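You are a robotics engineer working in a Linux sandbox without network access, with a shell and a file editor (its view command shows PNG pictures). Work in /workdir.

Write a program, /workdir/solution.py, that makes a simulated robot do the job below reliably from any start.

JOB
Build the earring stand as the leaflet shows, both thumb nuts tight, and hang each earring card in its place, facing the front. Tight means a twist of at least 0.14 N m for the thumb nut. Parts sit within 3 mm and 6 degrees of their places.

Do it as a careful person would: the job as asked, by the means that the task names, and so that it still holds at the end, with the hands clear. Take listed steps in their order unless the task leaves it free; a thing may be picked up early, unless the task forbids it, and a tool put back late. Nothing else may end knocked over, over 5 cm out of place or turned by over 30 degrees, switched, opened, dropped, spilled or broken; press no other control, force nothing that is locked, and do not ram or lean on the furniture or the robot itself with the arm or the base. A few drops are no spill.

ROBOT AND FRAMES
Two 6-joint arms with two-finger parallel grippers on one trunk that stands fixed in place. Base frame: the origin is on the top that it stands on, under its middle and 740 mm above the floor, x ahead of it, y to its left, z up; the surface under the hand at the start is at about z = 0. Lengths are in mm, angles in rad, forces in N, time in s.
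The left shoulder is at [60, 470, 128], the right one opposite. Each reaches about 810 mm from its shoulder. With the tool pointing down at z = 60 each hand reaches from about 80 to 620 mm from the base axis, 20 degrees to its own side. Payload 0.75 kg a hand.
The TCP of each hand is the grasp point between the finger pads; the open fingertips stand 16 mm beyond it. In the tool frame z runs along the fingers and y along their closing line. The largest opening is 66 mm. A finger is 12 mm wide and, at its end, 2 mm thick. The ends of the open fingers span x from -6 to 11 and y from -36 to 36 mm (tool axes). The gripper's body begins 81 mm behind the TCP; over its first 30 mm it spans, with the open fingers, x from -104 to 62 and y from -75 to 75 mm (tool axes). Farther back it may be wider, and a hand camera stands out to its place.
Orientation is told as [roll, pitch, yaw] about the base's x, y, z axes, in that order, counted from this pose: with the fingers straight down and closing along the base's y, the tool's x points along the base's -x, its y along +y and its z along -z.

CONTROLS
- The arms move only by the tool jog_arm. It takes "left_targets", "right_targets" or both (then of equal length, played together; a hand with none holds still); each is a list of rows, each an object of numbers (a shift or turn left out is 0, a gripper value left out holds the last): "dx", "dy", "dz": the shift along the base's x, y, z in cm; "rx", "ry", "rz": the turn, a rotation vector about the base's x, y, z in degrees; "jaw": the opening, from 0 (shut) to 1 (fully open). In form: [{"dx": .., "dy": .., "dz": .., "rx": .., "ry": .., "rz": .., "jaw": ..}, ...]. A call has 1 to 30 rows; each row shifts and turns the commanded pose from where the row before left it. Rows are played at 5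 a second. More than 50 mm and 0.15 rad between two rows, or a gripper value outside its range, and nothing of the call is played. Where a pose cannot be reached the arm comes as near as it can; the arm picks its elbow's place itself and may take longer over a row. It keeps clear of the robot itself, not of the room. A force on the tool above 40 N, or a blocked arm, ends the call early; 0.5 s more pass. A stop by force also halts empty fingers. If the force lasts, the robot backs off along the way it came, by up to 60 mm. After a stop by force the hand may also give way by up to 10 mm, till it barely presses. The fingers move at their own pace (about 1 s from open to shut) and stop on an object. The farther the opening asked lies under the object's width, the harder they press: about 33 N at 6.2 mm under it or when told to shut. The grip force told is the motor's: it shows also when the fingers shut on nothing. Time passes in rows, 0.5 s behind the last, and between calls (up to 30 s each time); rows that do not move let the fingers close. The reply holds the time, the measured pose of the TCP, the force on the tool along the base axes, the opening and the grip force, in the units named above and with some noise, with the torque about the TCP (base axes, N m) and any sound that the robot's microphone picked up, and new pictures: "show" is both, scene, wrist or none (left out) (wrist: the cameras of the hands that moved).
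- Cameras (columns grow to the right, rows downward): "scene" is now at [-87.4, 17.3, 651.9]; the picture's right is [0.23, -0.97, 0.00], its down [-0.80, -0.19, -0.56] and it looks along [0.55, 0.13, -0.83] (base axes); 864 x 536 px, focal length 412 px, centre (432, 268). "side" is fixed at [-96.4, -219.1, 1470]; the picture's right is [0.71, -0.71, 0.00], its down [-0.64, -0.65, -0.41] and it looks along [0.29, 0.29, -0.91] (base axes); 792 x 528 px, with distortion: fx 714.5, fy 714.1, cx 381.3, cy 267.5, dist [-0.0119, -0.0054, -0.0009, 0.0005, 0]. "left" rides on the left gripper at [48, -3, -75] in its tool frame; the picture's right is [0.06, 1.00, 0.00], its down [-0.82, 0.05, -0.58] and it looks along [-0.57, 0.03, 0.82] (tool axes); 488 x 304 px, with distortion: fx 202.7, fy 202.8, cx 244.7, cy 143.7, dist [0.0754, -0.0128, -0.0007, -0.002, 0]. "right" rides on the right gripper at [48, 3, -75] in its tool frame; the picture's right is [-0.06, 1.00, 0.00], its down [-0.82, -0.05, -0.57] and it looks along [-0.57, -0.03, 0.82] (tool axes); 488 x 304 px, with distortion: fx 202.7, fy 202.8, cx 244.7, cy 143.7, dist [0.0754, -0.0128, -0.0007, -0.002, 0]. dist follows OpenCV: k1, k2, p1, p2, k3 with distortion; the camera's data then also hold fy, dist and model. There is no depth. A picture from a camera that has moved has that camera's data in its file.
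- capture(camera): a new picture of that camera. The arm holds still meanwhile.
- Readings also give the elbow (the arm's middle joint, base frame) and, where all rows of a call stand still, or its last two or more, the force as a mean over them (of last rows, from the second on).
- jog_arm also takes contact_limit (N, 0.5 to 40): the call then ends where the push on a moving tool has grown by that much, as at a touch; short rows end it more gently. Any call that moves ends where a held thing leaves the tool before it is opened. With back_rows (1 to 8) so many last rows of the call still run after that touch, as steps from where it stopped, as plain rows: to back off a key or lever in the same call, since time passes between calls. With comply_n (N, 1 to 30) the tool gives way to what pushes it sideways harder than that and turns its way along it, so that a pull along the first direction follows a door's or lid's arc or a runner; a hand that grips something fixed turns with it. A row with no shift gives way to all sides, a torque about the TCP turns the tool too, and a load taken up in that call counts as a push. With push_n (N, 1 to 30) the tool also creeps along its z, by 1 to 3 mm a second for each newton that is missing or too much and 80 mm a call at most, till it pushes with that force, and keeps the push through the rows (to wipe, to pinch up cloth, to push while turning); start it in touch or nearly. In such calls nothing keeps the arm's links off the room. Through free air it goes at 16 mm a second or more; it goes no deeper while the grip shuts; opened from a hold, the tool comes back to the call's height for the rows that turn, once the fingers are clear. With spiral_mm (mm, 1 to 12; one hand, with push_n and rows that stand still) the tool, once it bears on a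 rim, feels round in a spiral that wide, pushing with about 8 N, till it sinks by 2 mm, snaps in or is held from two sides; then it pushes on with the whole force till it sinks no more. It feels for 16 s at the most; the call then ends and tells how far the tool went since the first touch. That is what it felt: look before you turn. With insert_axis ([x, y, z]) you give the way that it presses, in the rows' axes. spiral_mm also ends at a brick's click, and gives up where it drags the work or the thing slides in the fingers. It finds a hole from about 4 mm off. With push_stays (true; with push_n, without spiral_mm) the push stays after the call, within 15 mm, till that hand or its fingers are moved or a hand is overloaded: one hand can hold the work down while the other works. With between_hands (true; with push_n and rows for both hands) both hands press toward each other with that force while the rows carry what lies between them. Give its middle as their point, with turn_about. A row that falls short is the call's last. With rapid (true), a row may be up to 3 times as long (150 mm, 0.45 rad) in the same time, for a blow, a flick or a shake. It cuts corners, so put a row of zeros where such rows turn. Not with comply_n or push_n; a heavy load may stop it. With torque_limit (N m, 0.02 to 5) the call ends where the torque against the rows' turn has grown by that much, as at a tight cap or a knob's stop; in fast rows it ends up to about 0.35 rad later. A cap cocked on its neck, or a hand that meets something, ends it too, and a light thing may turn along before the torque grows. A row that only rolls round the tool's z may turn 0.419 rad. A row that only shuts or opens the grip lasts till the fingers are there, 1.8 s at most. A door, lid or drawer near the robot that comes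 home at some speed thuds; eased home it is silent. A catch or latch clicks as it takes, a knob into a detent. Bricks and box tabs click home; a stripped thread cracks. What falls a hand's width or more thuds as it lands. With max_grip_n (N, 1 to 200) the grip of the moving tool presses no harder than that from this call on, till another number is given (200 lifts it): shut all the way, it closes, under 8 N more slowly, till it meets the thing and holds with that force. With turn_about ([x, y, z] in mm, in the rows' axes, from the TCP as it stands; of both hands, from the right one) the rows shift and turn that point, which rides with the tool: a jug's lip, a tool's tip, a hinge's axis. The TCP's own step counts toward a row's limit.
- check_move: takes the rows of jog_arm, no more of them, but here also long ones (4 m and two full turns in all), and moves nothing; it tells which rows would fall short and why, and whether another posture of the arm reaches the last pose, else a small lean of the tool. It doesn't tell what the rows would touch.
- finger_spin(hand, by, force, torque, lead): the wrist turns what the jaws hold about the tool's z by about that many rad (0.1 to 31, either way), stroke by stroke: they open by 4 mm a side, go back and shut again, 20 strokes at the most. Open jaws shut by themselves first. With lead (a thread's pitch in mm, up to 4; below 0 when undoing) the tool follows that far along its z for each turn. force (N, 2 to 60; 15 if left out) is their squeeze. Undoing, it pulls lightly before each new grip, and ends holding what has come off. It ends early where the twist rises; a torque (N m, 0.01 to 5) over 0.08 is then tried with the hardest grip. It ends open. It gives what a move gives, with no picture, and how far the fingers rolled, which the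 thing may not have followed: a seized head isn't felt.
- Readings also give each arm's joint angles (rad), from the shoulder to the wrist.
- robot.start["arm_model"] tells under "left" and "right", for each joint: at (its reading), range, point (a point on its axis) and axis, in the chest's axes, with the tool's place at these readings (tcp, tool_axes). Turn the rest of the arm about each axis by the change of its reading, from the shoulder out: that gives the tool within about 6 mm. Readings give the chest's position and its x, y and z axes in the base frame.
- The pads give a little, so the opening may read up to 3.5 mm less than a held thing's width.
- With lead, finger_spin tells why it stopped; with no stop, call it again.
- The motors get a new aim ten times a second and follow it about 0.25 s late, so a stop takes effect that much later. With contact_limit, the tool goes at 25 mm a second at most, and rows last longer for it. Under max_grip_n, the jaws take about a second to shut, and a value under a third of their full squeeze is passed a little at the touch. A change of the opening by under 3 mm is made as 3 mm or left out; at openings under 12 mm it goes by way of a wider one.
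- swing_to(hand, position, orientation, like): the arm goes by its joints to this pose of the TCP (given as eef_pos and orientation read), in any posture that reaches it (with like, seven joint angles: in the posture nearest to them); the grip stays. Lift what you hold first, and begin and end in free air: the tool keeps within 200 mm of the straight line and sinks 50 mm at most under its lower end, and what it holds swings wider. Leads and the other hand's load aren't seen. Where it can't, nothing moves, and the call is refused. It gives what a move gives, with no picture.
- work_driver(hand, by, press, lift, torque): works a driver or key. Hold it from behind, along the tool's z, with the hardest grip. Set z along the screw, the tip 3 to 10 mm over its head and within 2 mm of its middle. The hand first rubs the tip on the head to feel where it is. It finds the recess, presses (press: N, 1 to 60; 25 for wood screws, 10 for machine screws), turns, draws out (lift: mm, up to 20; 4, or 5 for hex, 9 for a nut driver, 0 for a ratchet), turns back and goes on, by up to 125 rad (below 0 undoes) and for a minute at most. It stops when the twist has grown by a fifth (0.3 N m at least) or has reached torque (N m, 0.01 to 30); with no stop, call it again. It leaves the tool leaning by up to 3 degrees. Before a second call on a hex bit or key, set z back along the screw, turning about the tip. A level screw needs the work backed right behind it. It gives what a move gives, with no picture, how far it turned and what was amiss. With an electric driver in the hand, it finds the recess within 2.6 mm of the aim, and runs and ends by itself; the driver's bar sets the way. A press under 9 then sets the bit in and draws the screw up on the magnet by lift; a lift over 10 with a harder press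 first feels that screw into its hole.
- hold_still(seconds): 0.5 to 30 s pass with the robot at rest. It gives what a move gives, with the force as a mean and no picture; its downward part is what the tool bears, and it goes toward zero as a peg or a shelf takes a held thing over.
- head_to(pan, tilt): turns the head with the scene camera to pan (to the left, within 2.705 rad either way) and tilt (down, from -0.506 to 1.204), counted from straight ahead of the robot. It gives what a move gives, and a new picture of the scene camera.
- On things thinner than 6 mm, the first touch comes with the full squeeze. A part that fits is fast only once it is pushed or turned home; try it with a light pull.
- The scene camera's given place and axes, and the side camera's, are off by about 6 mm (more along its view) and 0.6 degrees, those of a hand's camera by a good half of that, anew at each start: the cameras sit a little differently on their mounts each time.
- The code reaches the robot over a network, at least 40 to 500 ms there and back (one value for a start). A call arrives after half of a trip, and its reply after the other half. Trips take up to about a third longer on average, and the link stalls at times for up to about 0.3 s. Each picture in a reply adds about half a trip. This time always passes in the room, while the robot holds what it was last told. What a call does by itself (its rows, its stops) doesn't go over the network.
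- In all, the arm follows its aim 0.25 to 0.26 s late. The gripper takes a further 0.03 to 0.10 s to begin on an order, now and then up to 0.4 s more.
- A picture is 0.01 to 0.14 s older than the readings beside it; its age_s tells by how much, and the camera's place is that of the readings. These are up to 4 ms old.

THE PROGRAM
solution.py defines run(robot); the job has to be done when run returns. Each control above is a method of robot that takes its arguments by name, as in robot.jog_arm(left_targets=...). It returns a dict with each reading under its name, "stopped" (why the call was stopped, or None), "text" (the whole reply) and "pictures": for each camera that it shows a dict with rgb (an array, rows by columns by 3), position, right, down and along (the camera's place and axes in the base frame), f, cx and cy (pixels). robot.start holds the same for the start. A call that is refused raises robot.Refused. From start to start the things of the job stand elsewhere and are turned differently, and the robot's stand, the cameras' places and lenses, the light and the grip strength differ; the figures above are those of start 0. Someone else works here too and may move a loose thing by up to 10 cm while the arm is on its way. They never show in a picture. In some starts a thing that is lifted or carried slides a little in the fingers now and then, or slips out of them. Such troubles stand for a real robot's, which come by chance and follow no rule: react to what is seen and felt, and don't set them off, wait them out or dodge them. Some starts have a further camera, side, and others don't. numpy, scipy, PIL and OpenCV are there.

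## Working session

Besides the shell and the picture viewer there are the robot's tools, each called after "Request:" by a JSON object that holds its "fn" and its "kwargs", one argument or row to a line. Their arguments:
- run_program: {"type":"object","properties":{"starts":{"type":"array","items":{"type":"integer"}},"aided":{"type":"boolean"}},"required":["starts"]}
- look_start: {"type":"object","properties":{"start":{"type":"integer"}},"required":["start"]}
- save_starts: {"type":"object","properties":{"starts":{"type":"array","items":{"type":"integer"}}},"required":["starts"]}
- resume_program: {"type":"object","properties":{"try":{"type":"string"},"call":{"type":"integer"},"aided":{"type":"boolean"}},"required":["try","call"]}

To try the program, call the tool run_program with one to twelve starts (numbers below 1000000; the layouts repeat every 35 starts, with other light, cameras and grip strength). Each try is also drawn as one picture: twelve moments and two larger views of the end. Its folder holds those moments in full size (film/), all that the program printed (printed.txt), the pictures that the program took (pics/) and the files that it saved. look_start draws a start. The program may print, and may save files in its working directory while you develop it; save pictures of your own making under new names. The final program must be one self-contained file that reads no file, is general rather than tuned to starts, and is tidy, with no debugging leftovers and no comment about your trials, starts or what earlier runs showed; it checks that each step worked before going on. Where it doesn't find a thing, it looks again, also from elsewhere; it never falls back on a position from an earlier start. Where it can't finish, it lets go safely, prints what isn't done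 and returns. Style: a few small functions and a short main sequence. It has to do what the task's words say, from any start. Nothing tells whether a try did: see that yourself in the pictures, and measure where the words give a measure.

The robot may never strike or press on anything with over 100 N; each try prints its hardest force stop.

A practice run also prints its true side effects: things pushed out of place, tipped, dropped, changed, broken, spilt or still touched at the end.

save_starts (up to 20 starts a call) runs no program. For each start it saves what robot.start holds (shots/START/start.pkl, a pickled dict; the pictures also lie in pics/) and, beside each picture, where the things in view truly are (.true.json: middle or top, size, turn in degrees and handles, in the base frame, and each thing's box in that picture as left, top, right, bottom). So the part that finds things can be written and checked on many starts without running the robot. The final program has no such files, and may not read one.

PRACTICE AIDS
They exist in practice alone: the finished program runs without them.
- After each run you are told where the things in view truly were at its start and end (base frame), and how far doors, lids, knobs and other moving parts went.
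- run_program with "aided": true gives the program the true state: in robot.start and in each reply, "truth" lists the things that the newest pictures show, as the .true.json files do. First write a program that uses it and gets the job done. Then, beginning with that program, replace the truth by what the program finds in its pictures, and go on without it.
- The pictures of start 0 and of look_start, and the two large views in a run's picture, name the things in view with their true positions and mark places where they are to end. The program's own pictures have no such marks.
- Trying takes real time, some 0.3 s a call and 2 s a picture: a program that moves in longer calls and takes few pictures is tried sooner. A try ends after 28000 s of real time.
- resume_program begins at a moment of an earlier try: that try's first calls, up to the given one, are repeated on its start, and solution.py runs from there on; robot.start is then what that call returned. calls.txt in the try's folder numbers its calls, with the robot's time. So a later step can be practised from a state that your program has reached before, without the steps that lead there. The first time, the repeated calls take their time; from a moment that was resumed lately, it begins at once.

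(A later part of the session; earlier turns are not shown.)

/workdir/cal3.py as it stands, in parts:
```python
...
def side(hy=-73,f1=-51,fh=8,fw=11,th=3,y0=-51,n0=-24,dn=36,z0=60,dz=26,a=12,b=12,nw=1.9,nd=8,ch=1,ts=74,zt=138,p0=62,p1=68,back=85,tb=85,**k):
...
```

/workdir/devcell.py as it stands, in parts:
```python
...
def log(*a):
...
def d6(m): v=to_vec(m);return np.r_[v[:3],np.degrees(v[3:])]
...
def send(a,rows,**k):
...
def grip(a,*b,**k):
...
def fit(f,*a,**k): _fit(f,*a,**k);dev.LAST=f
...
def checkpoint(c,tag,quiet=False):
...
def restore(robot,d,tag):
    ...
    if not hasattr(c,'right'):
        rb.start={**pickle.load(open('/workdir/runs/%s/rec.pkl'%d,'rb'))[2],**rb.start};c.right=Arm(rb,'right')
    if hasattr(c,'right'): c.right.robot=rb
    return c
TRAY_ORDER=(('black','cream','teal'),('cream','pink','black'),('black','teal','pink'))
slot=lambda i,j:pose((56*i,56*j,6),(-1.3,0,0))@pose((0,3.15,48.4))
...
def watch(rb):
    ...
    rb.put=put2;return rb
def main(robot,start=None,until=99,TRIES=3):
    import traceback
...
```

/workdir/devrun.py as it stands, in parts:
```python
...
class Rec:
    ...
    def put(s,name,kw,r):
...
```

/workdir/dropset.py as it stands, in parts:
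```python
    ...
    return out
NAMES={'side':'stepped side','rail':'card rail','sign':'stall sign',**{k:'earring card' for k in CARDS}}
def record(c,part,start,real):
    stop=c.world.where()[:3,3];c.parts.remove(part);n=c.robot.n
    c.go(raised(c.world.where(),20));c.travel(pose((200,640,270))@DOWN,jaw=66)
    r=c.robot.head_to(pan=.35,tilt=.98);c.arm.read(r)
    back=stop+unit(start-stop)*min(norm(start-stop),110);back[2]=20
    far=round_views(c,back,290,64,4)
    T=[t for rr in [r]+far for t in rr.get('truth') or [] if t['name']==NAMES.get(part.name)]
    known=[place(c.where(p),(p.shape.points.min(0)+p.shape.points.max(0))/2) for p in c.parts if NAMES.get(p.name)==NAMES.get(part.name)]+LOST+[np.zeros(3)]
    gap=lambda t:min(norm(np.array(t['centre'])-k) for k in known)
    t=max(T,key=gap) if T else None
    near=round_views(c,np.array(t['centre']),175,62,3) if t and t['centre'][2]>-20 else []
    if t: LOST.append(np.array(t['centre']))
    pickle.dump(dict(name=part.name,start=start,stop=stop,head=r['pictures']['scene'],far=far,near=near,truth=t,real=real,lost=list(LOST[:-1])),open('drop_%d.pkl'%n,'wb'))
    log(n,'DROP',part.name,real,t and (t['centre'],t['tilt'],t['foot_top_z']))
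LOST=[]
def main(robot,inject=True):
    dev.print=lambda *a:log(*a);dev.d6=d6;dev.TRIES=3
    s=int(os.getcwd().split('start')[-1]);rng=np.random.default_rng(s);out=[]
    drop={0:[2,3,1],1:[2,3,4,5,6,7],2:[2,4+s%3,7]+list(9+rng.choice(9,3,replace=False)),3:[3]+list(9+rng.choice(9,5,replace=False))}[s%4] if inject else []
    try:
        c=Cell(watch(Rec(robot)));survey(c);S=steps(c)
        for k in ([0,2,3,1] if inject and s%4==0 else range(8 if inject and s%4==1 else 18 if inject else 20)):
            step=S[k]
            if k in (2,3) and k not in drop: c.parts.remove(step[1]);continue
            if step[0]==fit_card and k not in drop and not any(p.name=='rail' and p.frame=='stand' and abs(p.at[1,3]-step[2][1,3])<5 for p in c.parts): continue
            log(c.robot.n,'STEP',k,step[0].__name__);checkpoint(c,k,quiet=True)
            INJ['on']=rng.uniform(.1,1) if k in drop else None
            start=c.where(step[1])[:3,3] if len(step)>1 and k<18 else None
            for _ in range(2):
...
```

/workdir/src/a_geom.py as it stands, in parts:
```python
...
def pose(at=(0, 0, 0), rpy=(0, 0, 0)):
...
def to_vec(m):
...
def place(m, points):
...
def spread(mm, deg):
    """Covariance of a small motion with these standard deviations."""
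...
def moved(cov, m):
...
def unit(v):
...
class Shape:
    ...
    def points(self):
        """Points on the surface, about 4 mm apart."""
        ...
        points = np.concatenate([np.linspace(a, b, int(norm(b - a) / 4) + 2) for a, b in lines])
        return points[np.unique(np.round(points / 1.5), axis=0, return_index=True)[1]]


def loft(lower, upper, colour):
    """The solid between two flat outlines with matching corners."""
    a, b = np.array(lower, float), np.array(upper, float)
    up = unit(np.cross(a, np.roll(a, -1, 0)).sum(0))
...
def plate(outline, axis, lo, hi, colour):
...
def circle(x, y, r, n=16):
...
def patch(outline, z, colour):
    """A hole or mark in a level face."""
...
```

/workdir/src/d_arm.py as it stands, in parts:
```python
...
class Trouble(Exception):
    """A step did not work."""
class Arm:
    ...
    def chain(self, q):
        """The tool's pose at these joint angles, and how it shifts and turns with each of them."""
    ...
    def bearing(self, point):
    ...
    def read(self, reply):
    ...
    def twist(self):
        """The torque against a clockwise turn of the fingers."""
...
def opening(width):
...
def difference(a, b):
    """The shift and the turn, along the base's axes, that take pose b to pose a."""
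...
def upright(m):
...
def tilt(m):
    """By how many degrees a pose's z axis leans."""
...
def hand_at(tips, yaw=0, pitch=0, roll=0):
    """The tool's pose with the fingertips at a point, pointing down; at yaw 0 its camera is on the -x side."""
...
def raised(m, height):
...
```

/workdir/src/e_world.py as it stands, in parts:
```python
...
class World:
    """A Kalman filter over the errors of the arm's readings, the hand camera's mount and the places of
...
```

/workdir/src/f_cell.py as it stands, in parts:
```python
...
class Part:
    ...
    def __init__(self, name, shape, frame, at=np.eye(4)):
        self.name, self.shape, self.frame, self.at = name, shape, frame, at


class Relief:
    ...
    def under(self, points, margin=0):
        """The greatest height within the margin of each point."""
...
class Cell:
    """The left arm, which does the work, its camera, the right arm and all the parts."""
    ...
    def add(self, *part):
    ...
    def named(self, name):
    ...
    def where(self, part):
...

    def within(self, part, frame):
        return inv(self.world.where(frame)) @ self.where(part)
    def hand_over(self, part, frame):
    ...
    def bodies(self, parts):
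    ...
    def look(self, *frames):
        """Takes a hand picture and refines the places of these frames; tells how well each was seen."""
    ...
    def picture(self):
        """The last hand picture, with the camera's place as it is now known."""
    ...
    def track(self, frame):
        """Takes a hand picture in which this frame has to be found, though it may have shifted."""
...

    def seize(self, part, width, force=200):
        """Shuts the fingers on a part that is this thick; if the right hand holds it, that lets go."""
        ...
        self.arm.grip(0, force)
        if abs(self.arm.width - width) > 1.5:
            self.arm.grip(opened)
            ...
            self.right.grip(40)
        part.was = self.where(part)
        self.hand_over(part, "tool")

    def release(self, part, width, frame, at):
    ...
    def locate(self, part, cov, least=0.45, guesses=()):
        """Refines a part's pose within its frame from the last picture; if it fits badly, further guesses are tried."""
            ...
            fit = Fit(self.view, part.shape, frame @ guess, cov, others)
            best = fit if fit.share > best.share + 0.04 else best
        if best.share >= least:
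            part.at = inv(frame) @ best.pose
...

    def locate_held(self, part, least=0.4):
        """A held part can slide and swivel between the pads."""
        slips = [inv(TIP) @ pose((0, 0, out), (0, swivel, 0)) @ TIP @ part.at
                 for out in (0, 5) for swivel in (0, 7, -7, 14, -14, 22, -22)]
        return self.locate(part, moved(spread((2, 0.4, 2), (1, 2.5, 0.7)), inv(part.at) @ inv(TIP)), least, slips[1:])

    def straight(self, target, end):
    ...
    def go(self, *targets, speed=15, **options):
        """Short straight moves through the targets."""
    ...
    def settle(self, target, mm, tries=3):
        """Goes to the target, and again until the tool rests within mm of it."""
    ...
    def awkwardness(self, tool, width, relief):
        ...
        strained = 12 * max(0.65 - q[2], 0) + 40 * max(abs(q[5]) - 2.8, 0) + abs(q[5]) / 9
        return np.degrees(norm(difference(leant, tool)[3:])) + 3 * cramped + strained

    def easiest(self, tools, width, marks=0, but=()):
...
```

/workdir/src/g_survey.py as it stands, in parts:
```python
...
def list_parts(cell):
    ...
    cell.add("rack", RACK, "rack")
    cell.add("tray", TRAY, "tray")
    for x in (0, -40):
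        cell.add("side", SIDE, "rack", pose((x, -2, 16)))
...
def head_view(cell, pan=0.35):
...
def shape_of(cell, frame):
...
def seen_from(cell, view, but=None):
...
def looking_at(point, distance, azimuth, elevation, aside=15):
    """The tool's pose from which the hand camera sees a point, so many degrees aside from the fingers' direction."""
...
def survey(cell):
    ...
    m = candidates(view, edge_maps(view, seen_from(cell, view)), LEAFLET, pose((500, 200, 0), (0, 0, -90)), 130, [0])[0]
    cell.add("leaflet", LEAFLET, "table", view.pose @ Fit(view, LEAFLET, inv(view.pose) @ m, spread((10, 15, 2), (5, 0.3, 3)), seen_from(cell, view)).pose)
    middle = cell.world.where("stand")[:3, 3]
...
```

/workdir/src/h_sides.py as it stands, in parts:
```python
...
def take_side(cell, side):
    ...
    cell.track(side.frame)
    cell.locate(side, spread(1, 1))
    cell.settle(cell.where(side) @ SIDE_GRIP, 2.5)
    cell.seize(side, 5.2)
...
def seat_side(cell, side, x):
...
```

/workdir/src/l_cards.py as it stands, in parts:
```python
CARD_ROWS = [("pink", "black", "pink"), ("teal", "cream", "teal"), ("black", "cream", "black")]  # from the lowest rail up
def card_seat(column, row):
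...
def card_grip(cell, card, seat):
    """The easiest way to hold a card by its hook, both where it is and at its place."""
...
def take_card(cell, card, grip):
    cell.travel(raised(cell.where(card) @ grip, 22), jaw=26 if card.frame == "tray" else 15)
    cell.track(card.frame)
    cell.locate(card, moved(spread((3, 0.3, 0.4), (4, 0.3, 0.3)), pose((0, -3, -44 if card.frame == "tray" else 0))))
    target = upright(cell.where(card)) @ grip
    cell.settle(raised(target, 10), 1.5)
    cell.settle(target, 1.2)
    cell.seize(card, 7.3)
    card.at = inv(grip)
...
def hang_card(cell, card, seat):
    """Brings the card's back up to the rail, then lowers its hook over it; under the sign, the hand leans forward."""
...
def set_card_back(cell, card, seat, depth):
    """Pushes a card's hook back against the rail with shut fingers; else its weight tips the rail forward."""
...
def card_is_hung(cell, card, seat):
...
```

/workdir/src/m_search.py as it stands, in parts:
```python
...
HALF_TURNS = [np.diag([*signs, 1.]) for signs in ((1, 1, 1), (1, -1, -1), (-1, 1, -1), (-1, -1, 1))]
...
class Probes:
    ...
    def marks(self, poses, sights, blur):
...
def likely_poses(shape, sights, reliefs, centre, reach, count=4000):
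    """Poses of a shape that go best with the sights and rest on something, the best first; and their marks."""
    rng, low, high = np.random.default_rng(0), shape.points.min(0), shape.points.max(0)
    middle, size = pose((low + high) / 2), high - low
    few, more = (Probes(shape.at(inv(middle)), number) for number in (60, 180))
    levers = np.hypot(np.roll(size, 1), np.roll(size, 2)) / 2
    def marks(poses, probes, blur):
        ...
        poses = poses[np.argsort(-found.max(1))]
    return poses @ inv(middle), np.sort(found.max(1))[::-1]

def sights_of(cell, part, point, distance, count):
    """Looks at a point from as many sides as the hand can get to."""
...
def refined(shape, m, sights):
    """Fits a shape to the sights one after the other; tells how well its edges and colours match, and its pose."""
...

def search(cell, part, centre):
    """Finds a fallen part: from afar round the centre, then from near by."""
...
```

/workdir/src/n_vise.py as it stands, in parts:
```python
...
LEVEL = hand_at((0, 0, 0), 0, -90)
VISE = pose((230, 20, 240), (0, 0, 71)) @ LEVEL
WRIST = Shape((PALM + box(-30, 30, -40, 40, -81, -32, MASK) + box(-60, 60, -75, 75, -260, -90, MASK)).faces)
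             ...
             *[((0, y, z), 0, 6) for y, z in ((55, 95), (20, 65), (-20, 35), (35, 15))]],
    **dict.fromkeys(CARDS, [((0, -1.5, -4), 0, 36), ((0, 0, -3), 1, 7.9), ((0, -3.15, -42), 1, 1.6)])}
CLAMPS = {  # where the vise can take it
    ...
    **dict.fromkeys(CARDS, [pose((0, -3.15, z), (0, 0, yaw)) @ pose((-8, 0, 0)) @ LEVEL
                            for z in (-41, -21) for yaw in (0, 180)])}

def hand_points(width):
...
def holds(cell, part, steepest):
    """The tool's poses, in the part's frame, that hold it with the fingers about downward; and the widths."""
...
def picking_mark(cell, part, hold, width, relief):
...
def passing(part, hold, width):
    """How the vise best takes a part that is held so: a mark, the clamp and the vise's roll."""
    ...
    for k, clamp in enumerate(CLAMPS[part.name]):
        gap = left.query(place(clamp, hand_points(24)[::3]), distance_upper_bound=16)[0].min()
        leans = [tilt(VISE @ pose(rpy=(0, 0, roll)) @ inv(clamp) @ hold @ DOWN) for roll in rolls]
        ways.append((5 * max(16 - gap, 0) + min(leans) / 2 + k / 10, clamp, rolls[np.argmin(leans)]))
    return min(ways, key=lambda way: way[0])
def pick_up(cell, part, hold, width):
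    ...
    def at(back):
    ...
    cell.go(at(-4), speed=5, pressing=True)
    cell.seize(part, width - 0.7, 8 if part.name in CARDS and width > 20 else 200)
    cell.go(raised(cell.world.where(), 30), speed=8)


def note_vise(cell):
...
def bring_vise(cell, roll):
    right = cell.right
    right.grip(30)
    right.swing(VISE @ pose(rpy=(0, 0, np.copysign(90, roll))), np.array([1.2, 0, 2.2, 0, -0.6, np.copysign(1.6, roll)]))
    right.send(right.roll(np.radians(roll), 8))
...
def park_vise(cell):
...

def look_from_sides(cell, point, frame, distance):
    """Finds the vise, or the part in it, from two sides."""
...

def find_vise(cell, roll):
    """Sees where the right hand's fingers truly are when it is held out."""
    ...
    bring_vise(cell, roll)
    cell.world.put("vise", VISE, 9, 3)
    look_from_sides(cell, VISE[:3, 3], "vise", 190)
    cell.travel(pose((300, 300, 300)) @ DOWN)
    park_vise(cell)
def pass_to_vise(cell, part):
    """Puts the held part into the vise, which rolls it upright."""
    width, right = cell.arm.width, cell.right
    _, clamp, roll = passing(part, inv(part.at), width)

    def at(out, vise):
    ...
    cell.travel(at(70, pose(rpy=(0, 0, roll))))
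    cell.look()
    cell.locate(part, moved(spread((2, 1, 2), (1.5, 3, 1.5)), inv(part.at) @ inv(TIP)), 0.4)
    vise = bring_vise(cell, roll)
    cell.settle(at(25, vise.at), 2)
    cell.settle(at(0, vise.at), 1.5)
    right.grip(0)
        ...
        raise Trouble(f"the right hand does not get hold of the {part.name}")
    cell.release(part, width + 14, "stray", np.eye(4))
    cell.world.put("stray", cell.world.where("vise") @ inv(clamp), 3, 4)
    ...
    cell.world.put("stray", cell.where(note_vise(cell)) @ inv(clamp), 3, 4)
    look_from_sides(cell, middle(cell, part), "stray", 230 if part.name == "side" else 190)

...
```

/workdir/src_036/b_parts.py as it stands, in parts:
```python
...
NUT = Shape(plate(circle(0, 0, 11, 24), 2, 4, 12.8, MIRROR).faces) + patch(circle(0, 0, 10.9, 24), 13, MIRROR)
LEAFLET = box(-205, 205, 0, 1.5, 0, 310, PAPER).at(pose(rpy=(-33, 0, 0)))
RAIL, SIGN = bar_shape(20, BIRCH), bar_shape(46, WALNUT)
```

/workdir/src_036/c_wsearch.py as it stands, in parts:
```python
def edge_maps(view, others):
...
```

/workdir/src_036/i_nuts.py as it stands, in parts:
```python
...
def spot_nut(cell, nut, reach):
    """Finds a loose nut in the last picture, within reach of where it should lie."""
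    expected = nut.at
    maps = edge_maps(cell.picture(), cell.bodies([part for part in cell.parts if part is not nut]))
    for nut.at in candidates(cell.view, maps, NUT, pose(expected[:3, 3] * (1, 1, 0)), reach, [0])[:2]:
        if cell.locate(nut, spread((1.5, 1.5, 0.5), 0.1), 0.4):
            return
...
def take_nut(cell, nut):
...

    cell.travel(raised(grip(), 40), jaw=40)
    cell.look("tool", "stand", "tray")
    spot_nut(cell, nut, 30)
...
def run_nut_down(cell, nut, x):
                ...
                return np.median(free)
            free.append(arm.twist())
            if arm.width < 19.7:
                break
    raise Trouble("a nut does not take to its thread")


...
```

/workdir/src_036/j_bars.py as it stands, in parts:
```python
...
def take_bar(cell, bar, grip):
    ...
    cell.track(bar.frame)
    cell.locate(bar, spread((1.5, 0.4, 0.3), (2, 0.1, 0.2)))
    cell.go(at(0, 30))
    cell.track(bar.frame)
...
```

View /workdir/v/a.png

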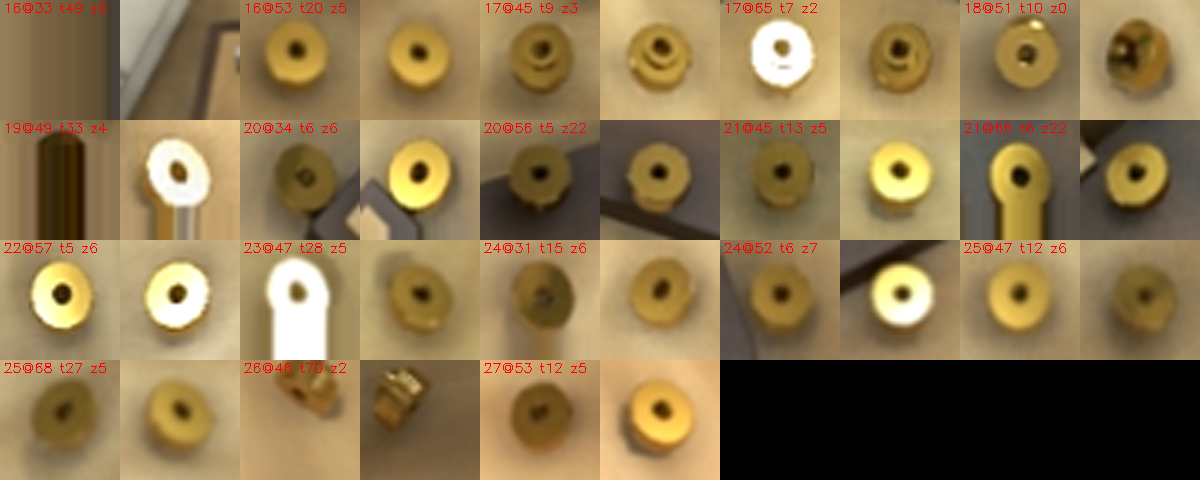

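```bash
cd /workdir; python3 - <<'E'
from sub import sub
import re
# ---- parts
sub('b_parts.py','''LEAFLET = box''','''WHOLE_NUT = (plate(circle(0, 0, 10.9, 24), 2, 4, 13, MIRROR) + plate(circle(0, 0, 5.5), 2, 0, 4, MIRROR)
             + patch(circle(0, 0, 2.6), 13, HOLE) + patch(circle(0, 0, 2.6), 0, HOLE).at(pose(rpy=(180, 0, 0))))
LEAFLET = box''')
sub('a_geom.py','''        return points[np.unique(np.round(points / 1.5), axis=0, return_index=True)[1]]
''','''        return points[np.unique(np.round(points / 1.5), axis=0, return_index=True)[1]]

    @cached_property
    def middle(self):
        return (self.points.min(0) + self.points.max(0)) / 2
''')
# ---- cell
sub('f_cell.py','''        self.name, self.shape, self.frame, self.at = name, shape, frame, at
''','''        self.name, self.shape, self.frame, self.at = name, shape, frame, at
        self.taken_from, self.sought_at = None, None
''')
sub('f_cell.py','''        part.was = self.where(part)
''','''        part.taken_from = part.frame, part.at
''')
sub('f_cell.py','''    def seize(self, part, width, force=200):''','''    def seize(self, part, width, slack=1.5, force=200):''')
sub('f_cell.py','abs(self.arm.width - width) > 1.5','abs(self.arm.width - width) > slack')
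sub('f_cell.py','''    def within(self, part, frame):''','''    def middle(self, part):
        return place(self.where(part), part.shape.middle)

    def within(self, part, frame):''')
sub('f_cell.py','''    def locate_held(self, part, least=0.4):
        """A held part can slide and swivel between the pads."""
        slips = [inv(TIP) @ pose((0, 0, out), (0, swivel, 0)) @ TIP @ part.at
                 for out in (0, 5) for swivel in (0, 7, -7, 14, -14, 22, -22)]
        return self.locate(part, moved(spread((2, 0.4, 2), (1, 2.5, 0.7)), inv(part.at) @ inv(TIP)), least, slips[1:])
''','''    def locate_held(self, part, least=0.4, swivel=21):
        """A held part can slide and swivel between the pads."""
        slips = [inv(TIP) @ pose((0, 0, out), (0, turn, 0)) @ TIP @ part.at
                 for turn in sorted(range(-swivel, swivel + 1, 7), key=abs) for out in (0, 5)[:1 + (abs(turn) < 25)]]
        return self.locate(part, moved(spread((2, 0.4, 2), (1, 2.5, 0.7)), inv(part.at) @ inv(TIP)), least, slips[1:])
''')
sub('f_cell.py','''            best = fit if fit.share > best.share + 0.04 else best
''','''            best = fit if fit.share > max(best.share + 0.04, 0.48) else best
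''')
sub('f_cell.py','''        return np.degrees(norm(difference(leant, tool)[3:])) + 3 * cramped + strained
''','''        at_mast = max(45 - norm(place(leant, PALM.points)[:, :2], axis=1).min(), 0)
        return np.degrees(norm(difference(leant, tool)[3:])) + 3 * cramped + strained + at_mast
''')
sub('g_survey.py','''    cell.add("tray", TRAY, "tray")
''','''    cell.add("tray", TRAY, "tray")
''')
sub('g_survey.py','''    cell.add("leaflet", LEAFLET''','''    cell.world.put("vise", VISE, 0, 0)
    cell.add("vise", WRIST, "vise")
    note_vise(cell)
    cell.add("leaflet", LEAFLET''')
# ---- takes
sub('h_sides.py','''    cell.locate(side, spread(1, 1))
''','''    if not cell.locate(side, spread(1, 1), 0.35):
        raise Trouble("a side is not where it was")
''')
sub('j_bars.py','''    cell.locate(bar, spread((1.5, 0.4, 0.3), (2, 0.1, 0.2)))
''','''    if not cell.locate(bar, spread((2.5, 0.4, 0.3), (2, 0.1, 0.2)), 0.4):
        raise Trouble(f"the {bar.name} is not where it was")
''')
sub('l_cards.py','''jaw=26 if card.frame == "tray" else 15)''','''jaw=15 if card.frame == "stand" else 26)''')
sub('l_cards.py','''    cell.locate(card, moved(spread((3, 0.3, 0.4), (4, 0.3, 0.3)), pose((0, -3, -44 if card.frame == "tray" else 0))))
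''','''    doubt = moved(spread((3, 0.3, 0.4), (4, 0.3, 0.3)), pose((0, -3, 0 if card.frame == "stand" else -44)))
    if not cell.locate(card, doubt, 0.4, [card.at @ pose((x, 0, 0)) for x in (8, -8, 16, -16)]):
        raise Trouble(f"the {card.name} card is not where it was")
''')
sub('l_cards.py','cell.seize(card, 7.3)','cell.seize(card, 7.1, 0.75)')
sub('i_nuts.py','''    expected = nut.at
    maps = edge_maps(cell.picture(), cell.bodies([part for part in cell.parts if part is not nut]))
    for nut.at in candidates(cell.view, maps, NUT, pose(expected[:3, 3] * (1, 1, 0)), reach, [0])[:2]:
        if cell.locate(nut, spread((1.5, 1.5, 0.5), 0.1), 0.4):''','''    expected, ground = nut.at, cell.relief([nut]).under(nut.at[:3, 3]).clip(0, 18)
    maps = edge_maps(cell.picture(), cell.bodies([part for part in cell.parts if part is not nut]))
    for nut.at in candidates(cell.view, maps, NUT, pose((*expected[:2, 3], ground)), reach, [0])[:2]:
        if cell.locate(nut, spread((1.5, 1.5, 0.5), 0.1), 0.4):''')
sub('i_nuts.py','''    cell.travel(raised(grip(), 40), jaw=40)
''','''    nut.shape, nut.frame, nut.at = NUT, "table", upright(cell.where(nut))
    cell.travel(raised(grip(), 40), jaw=40)
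''')
sub('i_nuts.py','''            free.append(arm.twist())
''','''            free.append(arm.twist())
            if arm.width < 12:
                cell.hand_over(nut, "table")
                raise Trouble("a nut is not on its stud")
''')
# ---- search
s=open('src/m_search.py').read()
s=s[:s.index('def search(cell')].rstrip()+'''


def look_closely(cell, part, sights):
    """Finds a part's exact pose from near by, also if it lies the other way round; tells how well it fits."""
    near, middle = sights_of(cell, part, cell.middle(part), 150 + norm(np.ptp(part.shape.points, axis=0)) / 3, 5), pose(part.shape.middle)
    guesses = [cell.where(part) @ middle @ turn @ inv(middle) for turn in HALF_TURNS]
    if sights:
        guesses += likely_poses(part.shape, sights + near, supports(cell, part), cell.middle(part), 24, 12000)
    found = [refined(part.shape, m, near) for m in guesses]
    score, m = max(found, key=lambda item: item[0])
    cell.world.put("stray", m, 2, 2)
    part.frame, part.at = "stray", np.eye(4)
    DUMP(cell, part, sights, near, found)
    sights += near
    return score


def supports(cell, part):
    return [cell.relief([other for other in cell.parts if other.name not in ("base", "rack", "tray")]), cell.relief([part])]


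def search(cell, part):
    """Finds a part that is not where it should be: round where it was lost, then round the other things."""
    sights, home = [], cell.where(part)
    for centre in (part.sought_at, part.sought_at, *[cell.world.where(frame)[:3, 3] for frame in World.FLAT]):
        part.frame, part.at = "table", home
        sights += sights_of(cell, part, np.r_[centre[:2], 20], 300 + len(sights), 6)
        guesses = [home, *likely_poses(part.shape, sights, supports(cell, part), centre, 180)]
        found = [refined(part.shape, m, sights) for m in guesses]
        print("FAR", [round(float(score), 2) for score, _ in found])
        part.at = max(found, key=lambda item: item[0])[1]
        if look_closely(cell, part, sights) > 0.75:
            part.sought_at = None
            return
    raise Trouble(f"the {part.name} is not to be found")
'''
s=s.replace('''    """Poses of a shape that go best with the sights and rest on something, the best first; and their marks."""
    rng, low, high = np.random.default_rng(0), shape.points.min(0), shape.points.max(0)
    middle, size = pose((low + high) / 2), high - low
''','''    """The poses of a shape that go best with the sights and rest on something."""
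    rng, middle, size = np.random.default_rng(len(sights)), pose(shape.middle), np.ptp(shape.points, axis=0)
''').replace('''    return poses @ inv(middle), np.sort(found.max(1))[::-1]''','''    return list(poses[:10] @ inv(middle))''')
open('src/m_search.py','w').write(s)
# ---- vise
s=open('src/n_vise.py').read()
s=s.replace('VISE = pose((230, 20, 240), (0, 0, 71)) @ LEVEL','VISE = pose((220, 45, 245), (0, 0, 73)) @ LEVEL')
s=s.replace('''[((0, -1.5, -4), 0, 36), ((0, 0, -3), 1, 7.9), ((0, -3.15, -42), 1, 1.6)])}''','''[((0, -1.5, -3), 0, 36), ((0, -3.15, -23.4), 2, 50), ((0, 0, -1), 1, 7.9),
                            ((0, -3.15, -44), 1, 1.6)])}''')
s=s.replace('for z in (-41, -21)','for z in (-42, -24)')
s=s.replace('''        gap = left.query(place(clamp, hand_points(24)[::3]), distance_upper_bound=16)[0].min()''','''        gap = left.query(place(clamp, hand_points(24)[::2]), distance_upper_bound=11)[0].min()''').replace('5 * max(16 - gap, 0)','5 * max(11 - gap, 0)')
s=s.replace('''    cell.seize(part, width - 0.7, 8 if part.name in CARDS and width > 20 else 200)
    cell.go(raised(cell.world.where(), 30), speed=8)
''','''    cell.seize(part, width - 0.7, 2, 8 if part.name in CARDS and width > 20 else 200)
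    hanging = norm(place(TIP @ part.at, part.shape.points)[:, ::2], axis=1).max()
    cell.go(raised(cell.world.where(), 15), speed=6)
    park_vise(cell)
    cell.go(raised(cell.world.where(), min(hanging, 260 - cell.world.where()[2, 3])), speed=10)
''')
s=s.replace("    right.grip(30)\n    right.swing","    right.grip(24)\n    right.swing")
a=s.index('def look_from_sides');b=s.index('def find_vise')
s=s[:a]+s[b:]
s=s.replace('''    look_from_sides(cell, VISE[:3, 3], "vise", 190)
''','''    for azimuths in ((-30, -45, -60), (-160, -145, -130), (-20, -35, -50)):
        views = [looking_at(cell.world.where("vise")[:3, 3], 180, azimuth, up, 20) for azimuth in azimuths for up in (35, 45)]
        cell.travel(cell.easiest(views, 66, [0, 2, 1, 3, 2, 4]), jaw=66)
        cell.track("vise")
''').replace('cell.world.put("vise", VISE, 9, 3)','cell.world.put("vise", VISE, 11, 3)')
s=s.replace('''    width, right = cell.arm.width, cell.right
    _, clamp, roll = passing(part, inv(part.at), width)
''','''    cell.look()
    cell.locate_held(part, 0.4, 98)
    width, right = cell.arm.width, cell.right
    _, clamp, roll = passing(part, inv(part.at), width)
''').replace('''    cell.locate(part, moved(spread((2, 1, 2), (1.5, 3, 1.5)), inv(part.at) @ inv(TIP)), 0.4)
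''','''    cell.locate_held(part)
''').replace('''        right.grip(30)
        cell.go(at(70''','''        right.grip(24)
        cell.go(at(70''').replace('width + 14, "stray"','width + 12, "stray"')
a=s.index('    look_from_sides(cell, middle(');
s=s[:a]+'''    if look_closely(cell, part, []) < 0.6:
        raise Trouble(f"the {part.name} is not in the right hand")


def lift_stray(cell, part):
    """Picks up a stray part by the hold that has most room, also for the vise."""
    relief = cell.relief([part])
    ways = [(picking_mark(cell, part, hold, width, relief), hold, width) for hold, width in holds(cell, part, 50)]
    ways = [(mark + passing(part, *way)[0], *way) for mark, *way in sorted(ways, key=lambda way: way[0])[:25]]
    mark, hold, width = min(ways, key=lambda way: way[0], default=(1000, None, None))
    print("HOLD", round(mark), width, hold is not None and (d6(hold @ inv(TIP))[:3].round(), round(tilt(cell.where(part) @ hold @ DOWN)), passing(part, hold, width)[::2]))
    if mark > 90:
        raise Trouble(f"the {part.name} lies where it cannot be gripped")
    if cell.right.width > 10:
        find_vise(cell, passing(part, hold, width)[2])
    pick_up(cell, part, hold, width)


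def set_down(cell, part, pitches=(0,)):
    """Puts the held part on a free spot of the table, as upright as these pitches of the hand allow."""
    relief, spots = cell.relief(), np.array(list(product(range(180, 400, 10), range(-20, 400, 10), [0])), float)
    spot = spots[sum(relief.under(spots, margin) > 0 for margin in range(10, 140, 10)).argmin()]
    hand = min((hand_at((0, 0, 0), 0, pitch) for pitch in pitches), key=lambda hand: tilt(hand @ part.at))
    hand = raised(hand, -place(hand @ part.at, part.shape.points)[:, 2].min())
    target = cell.easiest([pose(spot, (0, 0, yaw)) @ hand for yaw in range(0, 360, 20)], 40)
    cell.travel(raised(target, 15))
    cell.settle(raised(target, 8), 1.5)
    cell.go(raised(target, -1.5), speed=4, pressing=True)
    cell.release(part, cell.arm.width + 16, "table", target @ part.at)
    cell.go(raised(cell.world.where(), 30))


def turn_nut(cell, nut):
    """Turns a nut by up to a quarter turn towards upright: the hand leans one way to take it, the other to put it down."""
    relief, ways = cell.relief([nut]), []
    for yaw, pitch in product(range(0, 360, 10), range(-45, 46, 15)):
        hold = inv(cell.where(nut)) @ hand_at(place(cell.where(nut), (0, 0, 8.5)) + (0, 0, 1), yaw, pitch)
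        if abs(hold[2, 1]) < 0.12:
            ways.append((picking_mark(cell, nut, hold, 22, relief) + 2 * tilt(hold @ DOWN), hold))
    pick_up(cell, nut, min(ways, key=lambda way: way[0])[1], 21.2)
    set_down(cell, nut, range(-38, 39))
    look_closely(cell, nut, [])


def bring_upright(cell, part):
    """Sees to it that a part stands upright where it is thought to be, or is held from above."""
    if part.sought_at is not None:
        part.shape = WHOLE_NUT if part.name == "nut" else part.shape
        search(cell, part)
    for _ in range(4):
        if part.frame == "stray" and tilt(cell.where(part)) > 12:
            (turn_nut if part.name == "nut" else lift_stray)(cell, part)
        elif part.frame == "tool" and tilt(DOWN @ part.at) > 35 and part.name != "nut":
            pass_to_vise(cell, part)
        else:
            return
    raise Trouble(f"the {part.name} does not come upright")
'''
open('src/n_vise.py','w').write(s)
E
cat > src/p_main.py <<'E'
# ---------------------------------------------------------------- the job

def fit_side(cell, side, x):
    bring_upright(cell, side)
    if side.frame != "tool":
        take_side(cell, side)
        park_vise(cell)
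    seat_side(cell, side, x)


def fit_nut(cell, nut, x):
    if nut.frame != "stand":
        bring_upright(cell, nut)
        if nut.frame != "tool":
            take_nut(cell, nut)
        start_nut(cell, nut, x)
    tighten_nut(cell, nut, x)


def fit_bar(cell, bar, y, z):
    for _ in range(4):
        bring_upright(cell, bar)
        if bar.frame != "tool":
            bar.at, grip, bar.seat = bar_grip(cell, bar, pose((0, y, TOP + z - 14)))
            take_bar(cell, bar, grip)
            park_vise(cell)
        seat_bar(cell, bar, bar.seat)
        if bar_is_seated(cell, bar, bar.seat):
            bar.at = bar.seat
            return
    raise Trouble(f"the {bar.name} does not sit in both notches")


def fit_card(cell, card, seat):
    for _ in range(4):
        bring_upright(cell, card)
        if card.frame != "tool":
            take_card(cell, card, card_grip(cell, card, seat))
            park_vise(cell)
        hang_card(cell, card, seat)
        if card_is_hung(cell, card, seat):
            return
    raise Trouble(f"the {card.name} card does not hang in its place")


def straighten_row(cell, cards, seats):
    for depth in (4, 5.5, 7, 7):
        inspect(cell, seats[1][:3, 3] - (0, 0, 15), (90,))
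        for card in cards:
            cell.locate(card, spread((1, 1, 0.5), (4, 0.5, 0.5)), 0.3)
        if depth > 4 and np.median([tilt(card.at) for card in cards]) < 3.5:
            return
        for card, seat in zip(cards, seats):
            set_card_back(cell, card, seat, depth)
    raise Trouble("a row of cards does not hang straight")


def look_round(cell):
    """Takes the hand out of the way and finds the stand, the rack and the tray anew."""
    cell.travel(pose((200, 640, 270)) @ DOWN)
    view = head_view(cell)
    for frame in World.FLAT:
        known = cell.world.where(frame)
        m = find(view, shape_of(cell, frame), known[:2, 3], 130, seen_from(cell, view, frame), 1.0)
        if m is not None and norm(to_vec(inv(known) @ m) / (22, 22, 99, 1, 1, 0.1)) > 1:
            print("MOVED", frame, d6(inv(known) @ m).round())
            cell.world.put(frame, m, 8, 1.5)
            cell.travel(looking_at(m[:3, 3], 250, np.degrees(cell.arm.bearing(m[:3, 3])), 65))
            cell.look(frame)


def regroup(cell, part):
    """After a trouble: notes whether the part is still in a hand, and where to look for it if not."""
    here = cell.world.where()[:3, 3]
    if part and part.frame == "tool" and cell.arm.width < 0.5:
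        part.frame, part.at = part.taken_from
        back = cell.middle(part) - here
        part.sought_at = here + unit(back) * min(norm(back), 110)
    cell.go(cell.world.where() @ pose((0, 0, -25)))
    cell.right.grip(0 if cell.right.width < 10 else cell.right.width)
    if 0.5 < cell.right.width < 10:
        look_closely(cell, part, [])
        return
    cell.travel(pose((300, 300, 300)) @ DOWN)
    park_vise(cell)
    look_round(cell)
    if part and part.frame != "tool" and part.sought_at is None and (part.name, part.frame) != ("nut", "stand"):
        part.sought_at = cell.middle(part)


def attempt(cell, step, *arguments):
    part = arguments[0] if arguments and isinstance(arguments[0], Part) else None
    for k in range(TRIES):
        try:
            if k:
                regroup(cell, part)
            return step(cell, *arguments)
        except (Trouble, cell.robot.Refused) as trouble:
            print("Trouble:", trouble)
    raise Trouble("gave up")


def steps(cell):
    sides, cards = (SIDE_X, -SIDE_X), {colour: cell.named(colour) for colour in CARDS}
    job = [*[(fit_side, side, x) for side, x in zip(cell.named("side"), sides)],
           *[(fit_nut, nut, x) for nut, x in zip(cell.named("nut"), sides)],
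           *[(fit_bar, bar, y, z) for bar, (y, z) in zip(cell.named("rail") + cell.named("sign"), NOTCHES)],
           (fetch_tray,)]
    for row in (2, 1, 0):
        hung, seats = [cards[colour].pop(0) for colour in CARD_ROWS[row]], [card_seat(column, row) for column in range(3)]
        job += [*[(fit_card, card, seat) for card, seat in zip(hung, seats)], (straighten_row, hung, seats)]
    return job + [(return_tray,), (inspect, (0, 14, 100), (90, -90), 200)]


def run(robot):
    cell = Cell(robot)
    try:
        survey(cell)
        for step in steps(cell):
            attempt(cell, *step)
    except (Trouble, robot.Refused) as trouble:
        print("Not finished:", trouble)
E
cat > exp_vise.py <<'E'
"dev: injected drops at the given steps, with recovery"
from devcell import *
import devcell,traceback
INJ={'on':None}
_travel=Cell.travel
def travel(c,target,jaw=None,**k):
    if INJ['on'] is not None and any(p.frame=='tool' for p in c.parts): INJ['now']=INJ['on'];INJ['on']=None
    return _travel(c,target,jaw,**k)
Cell.travel=travel
_fol=Arm.follow
def follow(a,path,*b,**k):
    if INJ.get('now') is not None:
        d=np.cumsum(norm(np.diff([a.chain(q)[0][:3,3] for q in [a.goal,*path]],axis=0),axis=1))
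        j=min(int(np.searchsorted(d,INJ['now'])),len(path)-3);INJ['now']=None
        rows=a.rows(path[:j+4])+[{}]*3
        j=max(j-1,0);rows[j].update(opening(a.width+10));rows[min(j+5,len(rows)-1)].update(opening(0))
        a.send(rows+[{}]*4);a.goal=a.q
        raise Trouble('injected drop')
    return _fol(a,path,*b,**k)
Arm.follow=follow
def main(robot,plan):
    "plan: start -> (steps, {step: mm along the travel})"
    s=int(os.getcwd().split('start')[-1]);ks,drop=plan[s]
    def before(c,k): INJ['on']=drop.get(k)
    devcell.main(robot,ks=ks,before=before,TRIES=4)
E
python3 - <<'E'
s=open('/workdir/devcell.py').read()
s=s[:s.index('def main(')]+'''NAMES={'side':'stepped side','rail':'card rail','sign':'stall sign',**{k:'earring card' for k in CARDS}}
def dump(c,part,far,near,found):
    T=[t for t in c.robot.last.get('truth') or [] if t['name']==NAMES.get(part.name)];m=c.where(part);p=c.middle(part)
    V=lambda S:[(cv2.imencode('.png',s.view.rgb)[1],s.view.valid,s.view.focal,s.view.centre,s.view.pose) for s in S]
    pickle.dump(dict(name=part.name,far=V(far),near=V(near),centre=part.sought_at,m=m,found=found,truth=T,tool=inv(c.world.where('camera'))@c.world.where(),parts=[(q.name,q.frame,c.where(q)) for q in c.parts if q is not part],right=c.right.width),open('search_%d.pkl'%c.robot.n,'wb'))
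    t=min(T,key=lambda t:norm(p-t['centre'])) if T else None
    log(c.robot.n,'NEAR',part.name,len(near),[round(float(s),2) for s,_ in found],p.round(),'tilt %.0f'%tilt(m),'TRUE',t and ((p-t['centre']).round(),t['tilt']))
dev.DUMP=dump
def main(robot,start=None,until=99,TRIES=5,ks=None,before=None):
    import traceback
    out=[]
    def say(*a):
        log(c.robot.n,*a)
        if a[0]=='Trouble:': out.append('%d:%s'%(k,str(a[1]).replace('a move was cut short: stopped in row','')[:44]))
    dev.print=say;dev.d6=d6;dev.TRIES=TRIES;k=0
    try:
        if start:
            c=restore(robot,*start);watch(c.robot);k=start[1]
        else: c=Cell(watch(Rec(robot)));survey(c)
        S=steps(c)
        for k in ks or range(k,min(until,len(S))):
            log(c.robot.n,'STEP',k,S[k][0].__name__);checkpoint(c,k,quiet=True)
            if before: before(c,k)
            attempt(c,*S[k])
        out.append('DONE')
    except Trouble as e: out.append('FAILED %d@%d'%(k,c.robot.n))
    except Exception as e: log(traceback.format_exc());out.append('CRASH %d %r'%(k,e))
    print(out)
'''
s=s.replace("c.right=Arm(rb,'right')\n","c.right=Arm(rb,'right')\n        c.world.put('vise',VISE,0,0);c.add('vise',WRIST,'vise');note_vise(c)\n        for p in c.parts: p.taken_from=p.sought_at=None\n",1) if "rb.start={" in s else s
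open('/workdir/devcell.py','w').write(s)
E
grep -n "vise" devcell.py; ./sol.sh ",{16:([0,1],{0:60,1:130}),17:([0,1],{0:20,1:170}),18:([0,1,7],{7:150}),20:([0,2],{2:90}),22:([0,1,6,8,9,10],{9:60,10:150}),23:([0,1,6,8,9,10],{9:140,10:100}),25:([0,1,4,5],{4:50,5:140})}" exp_vise; python3 -c "import dev"
```

```text
55:        c.world.put('vise',VISE,0,0);c.add('vise',WRIST,'vise');note_vise(c)
```

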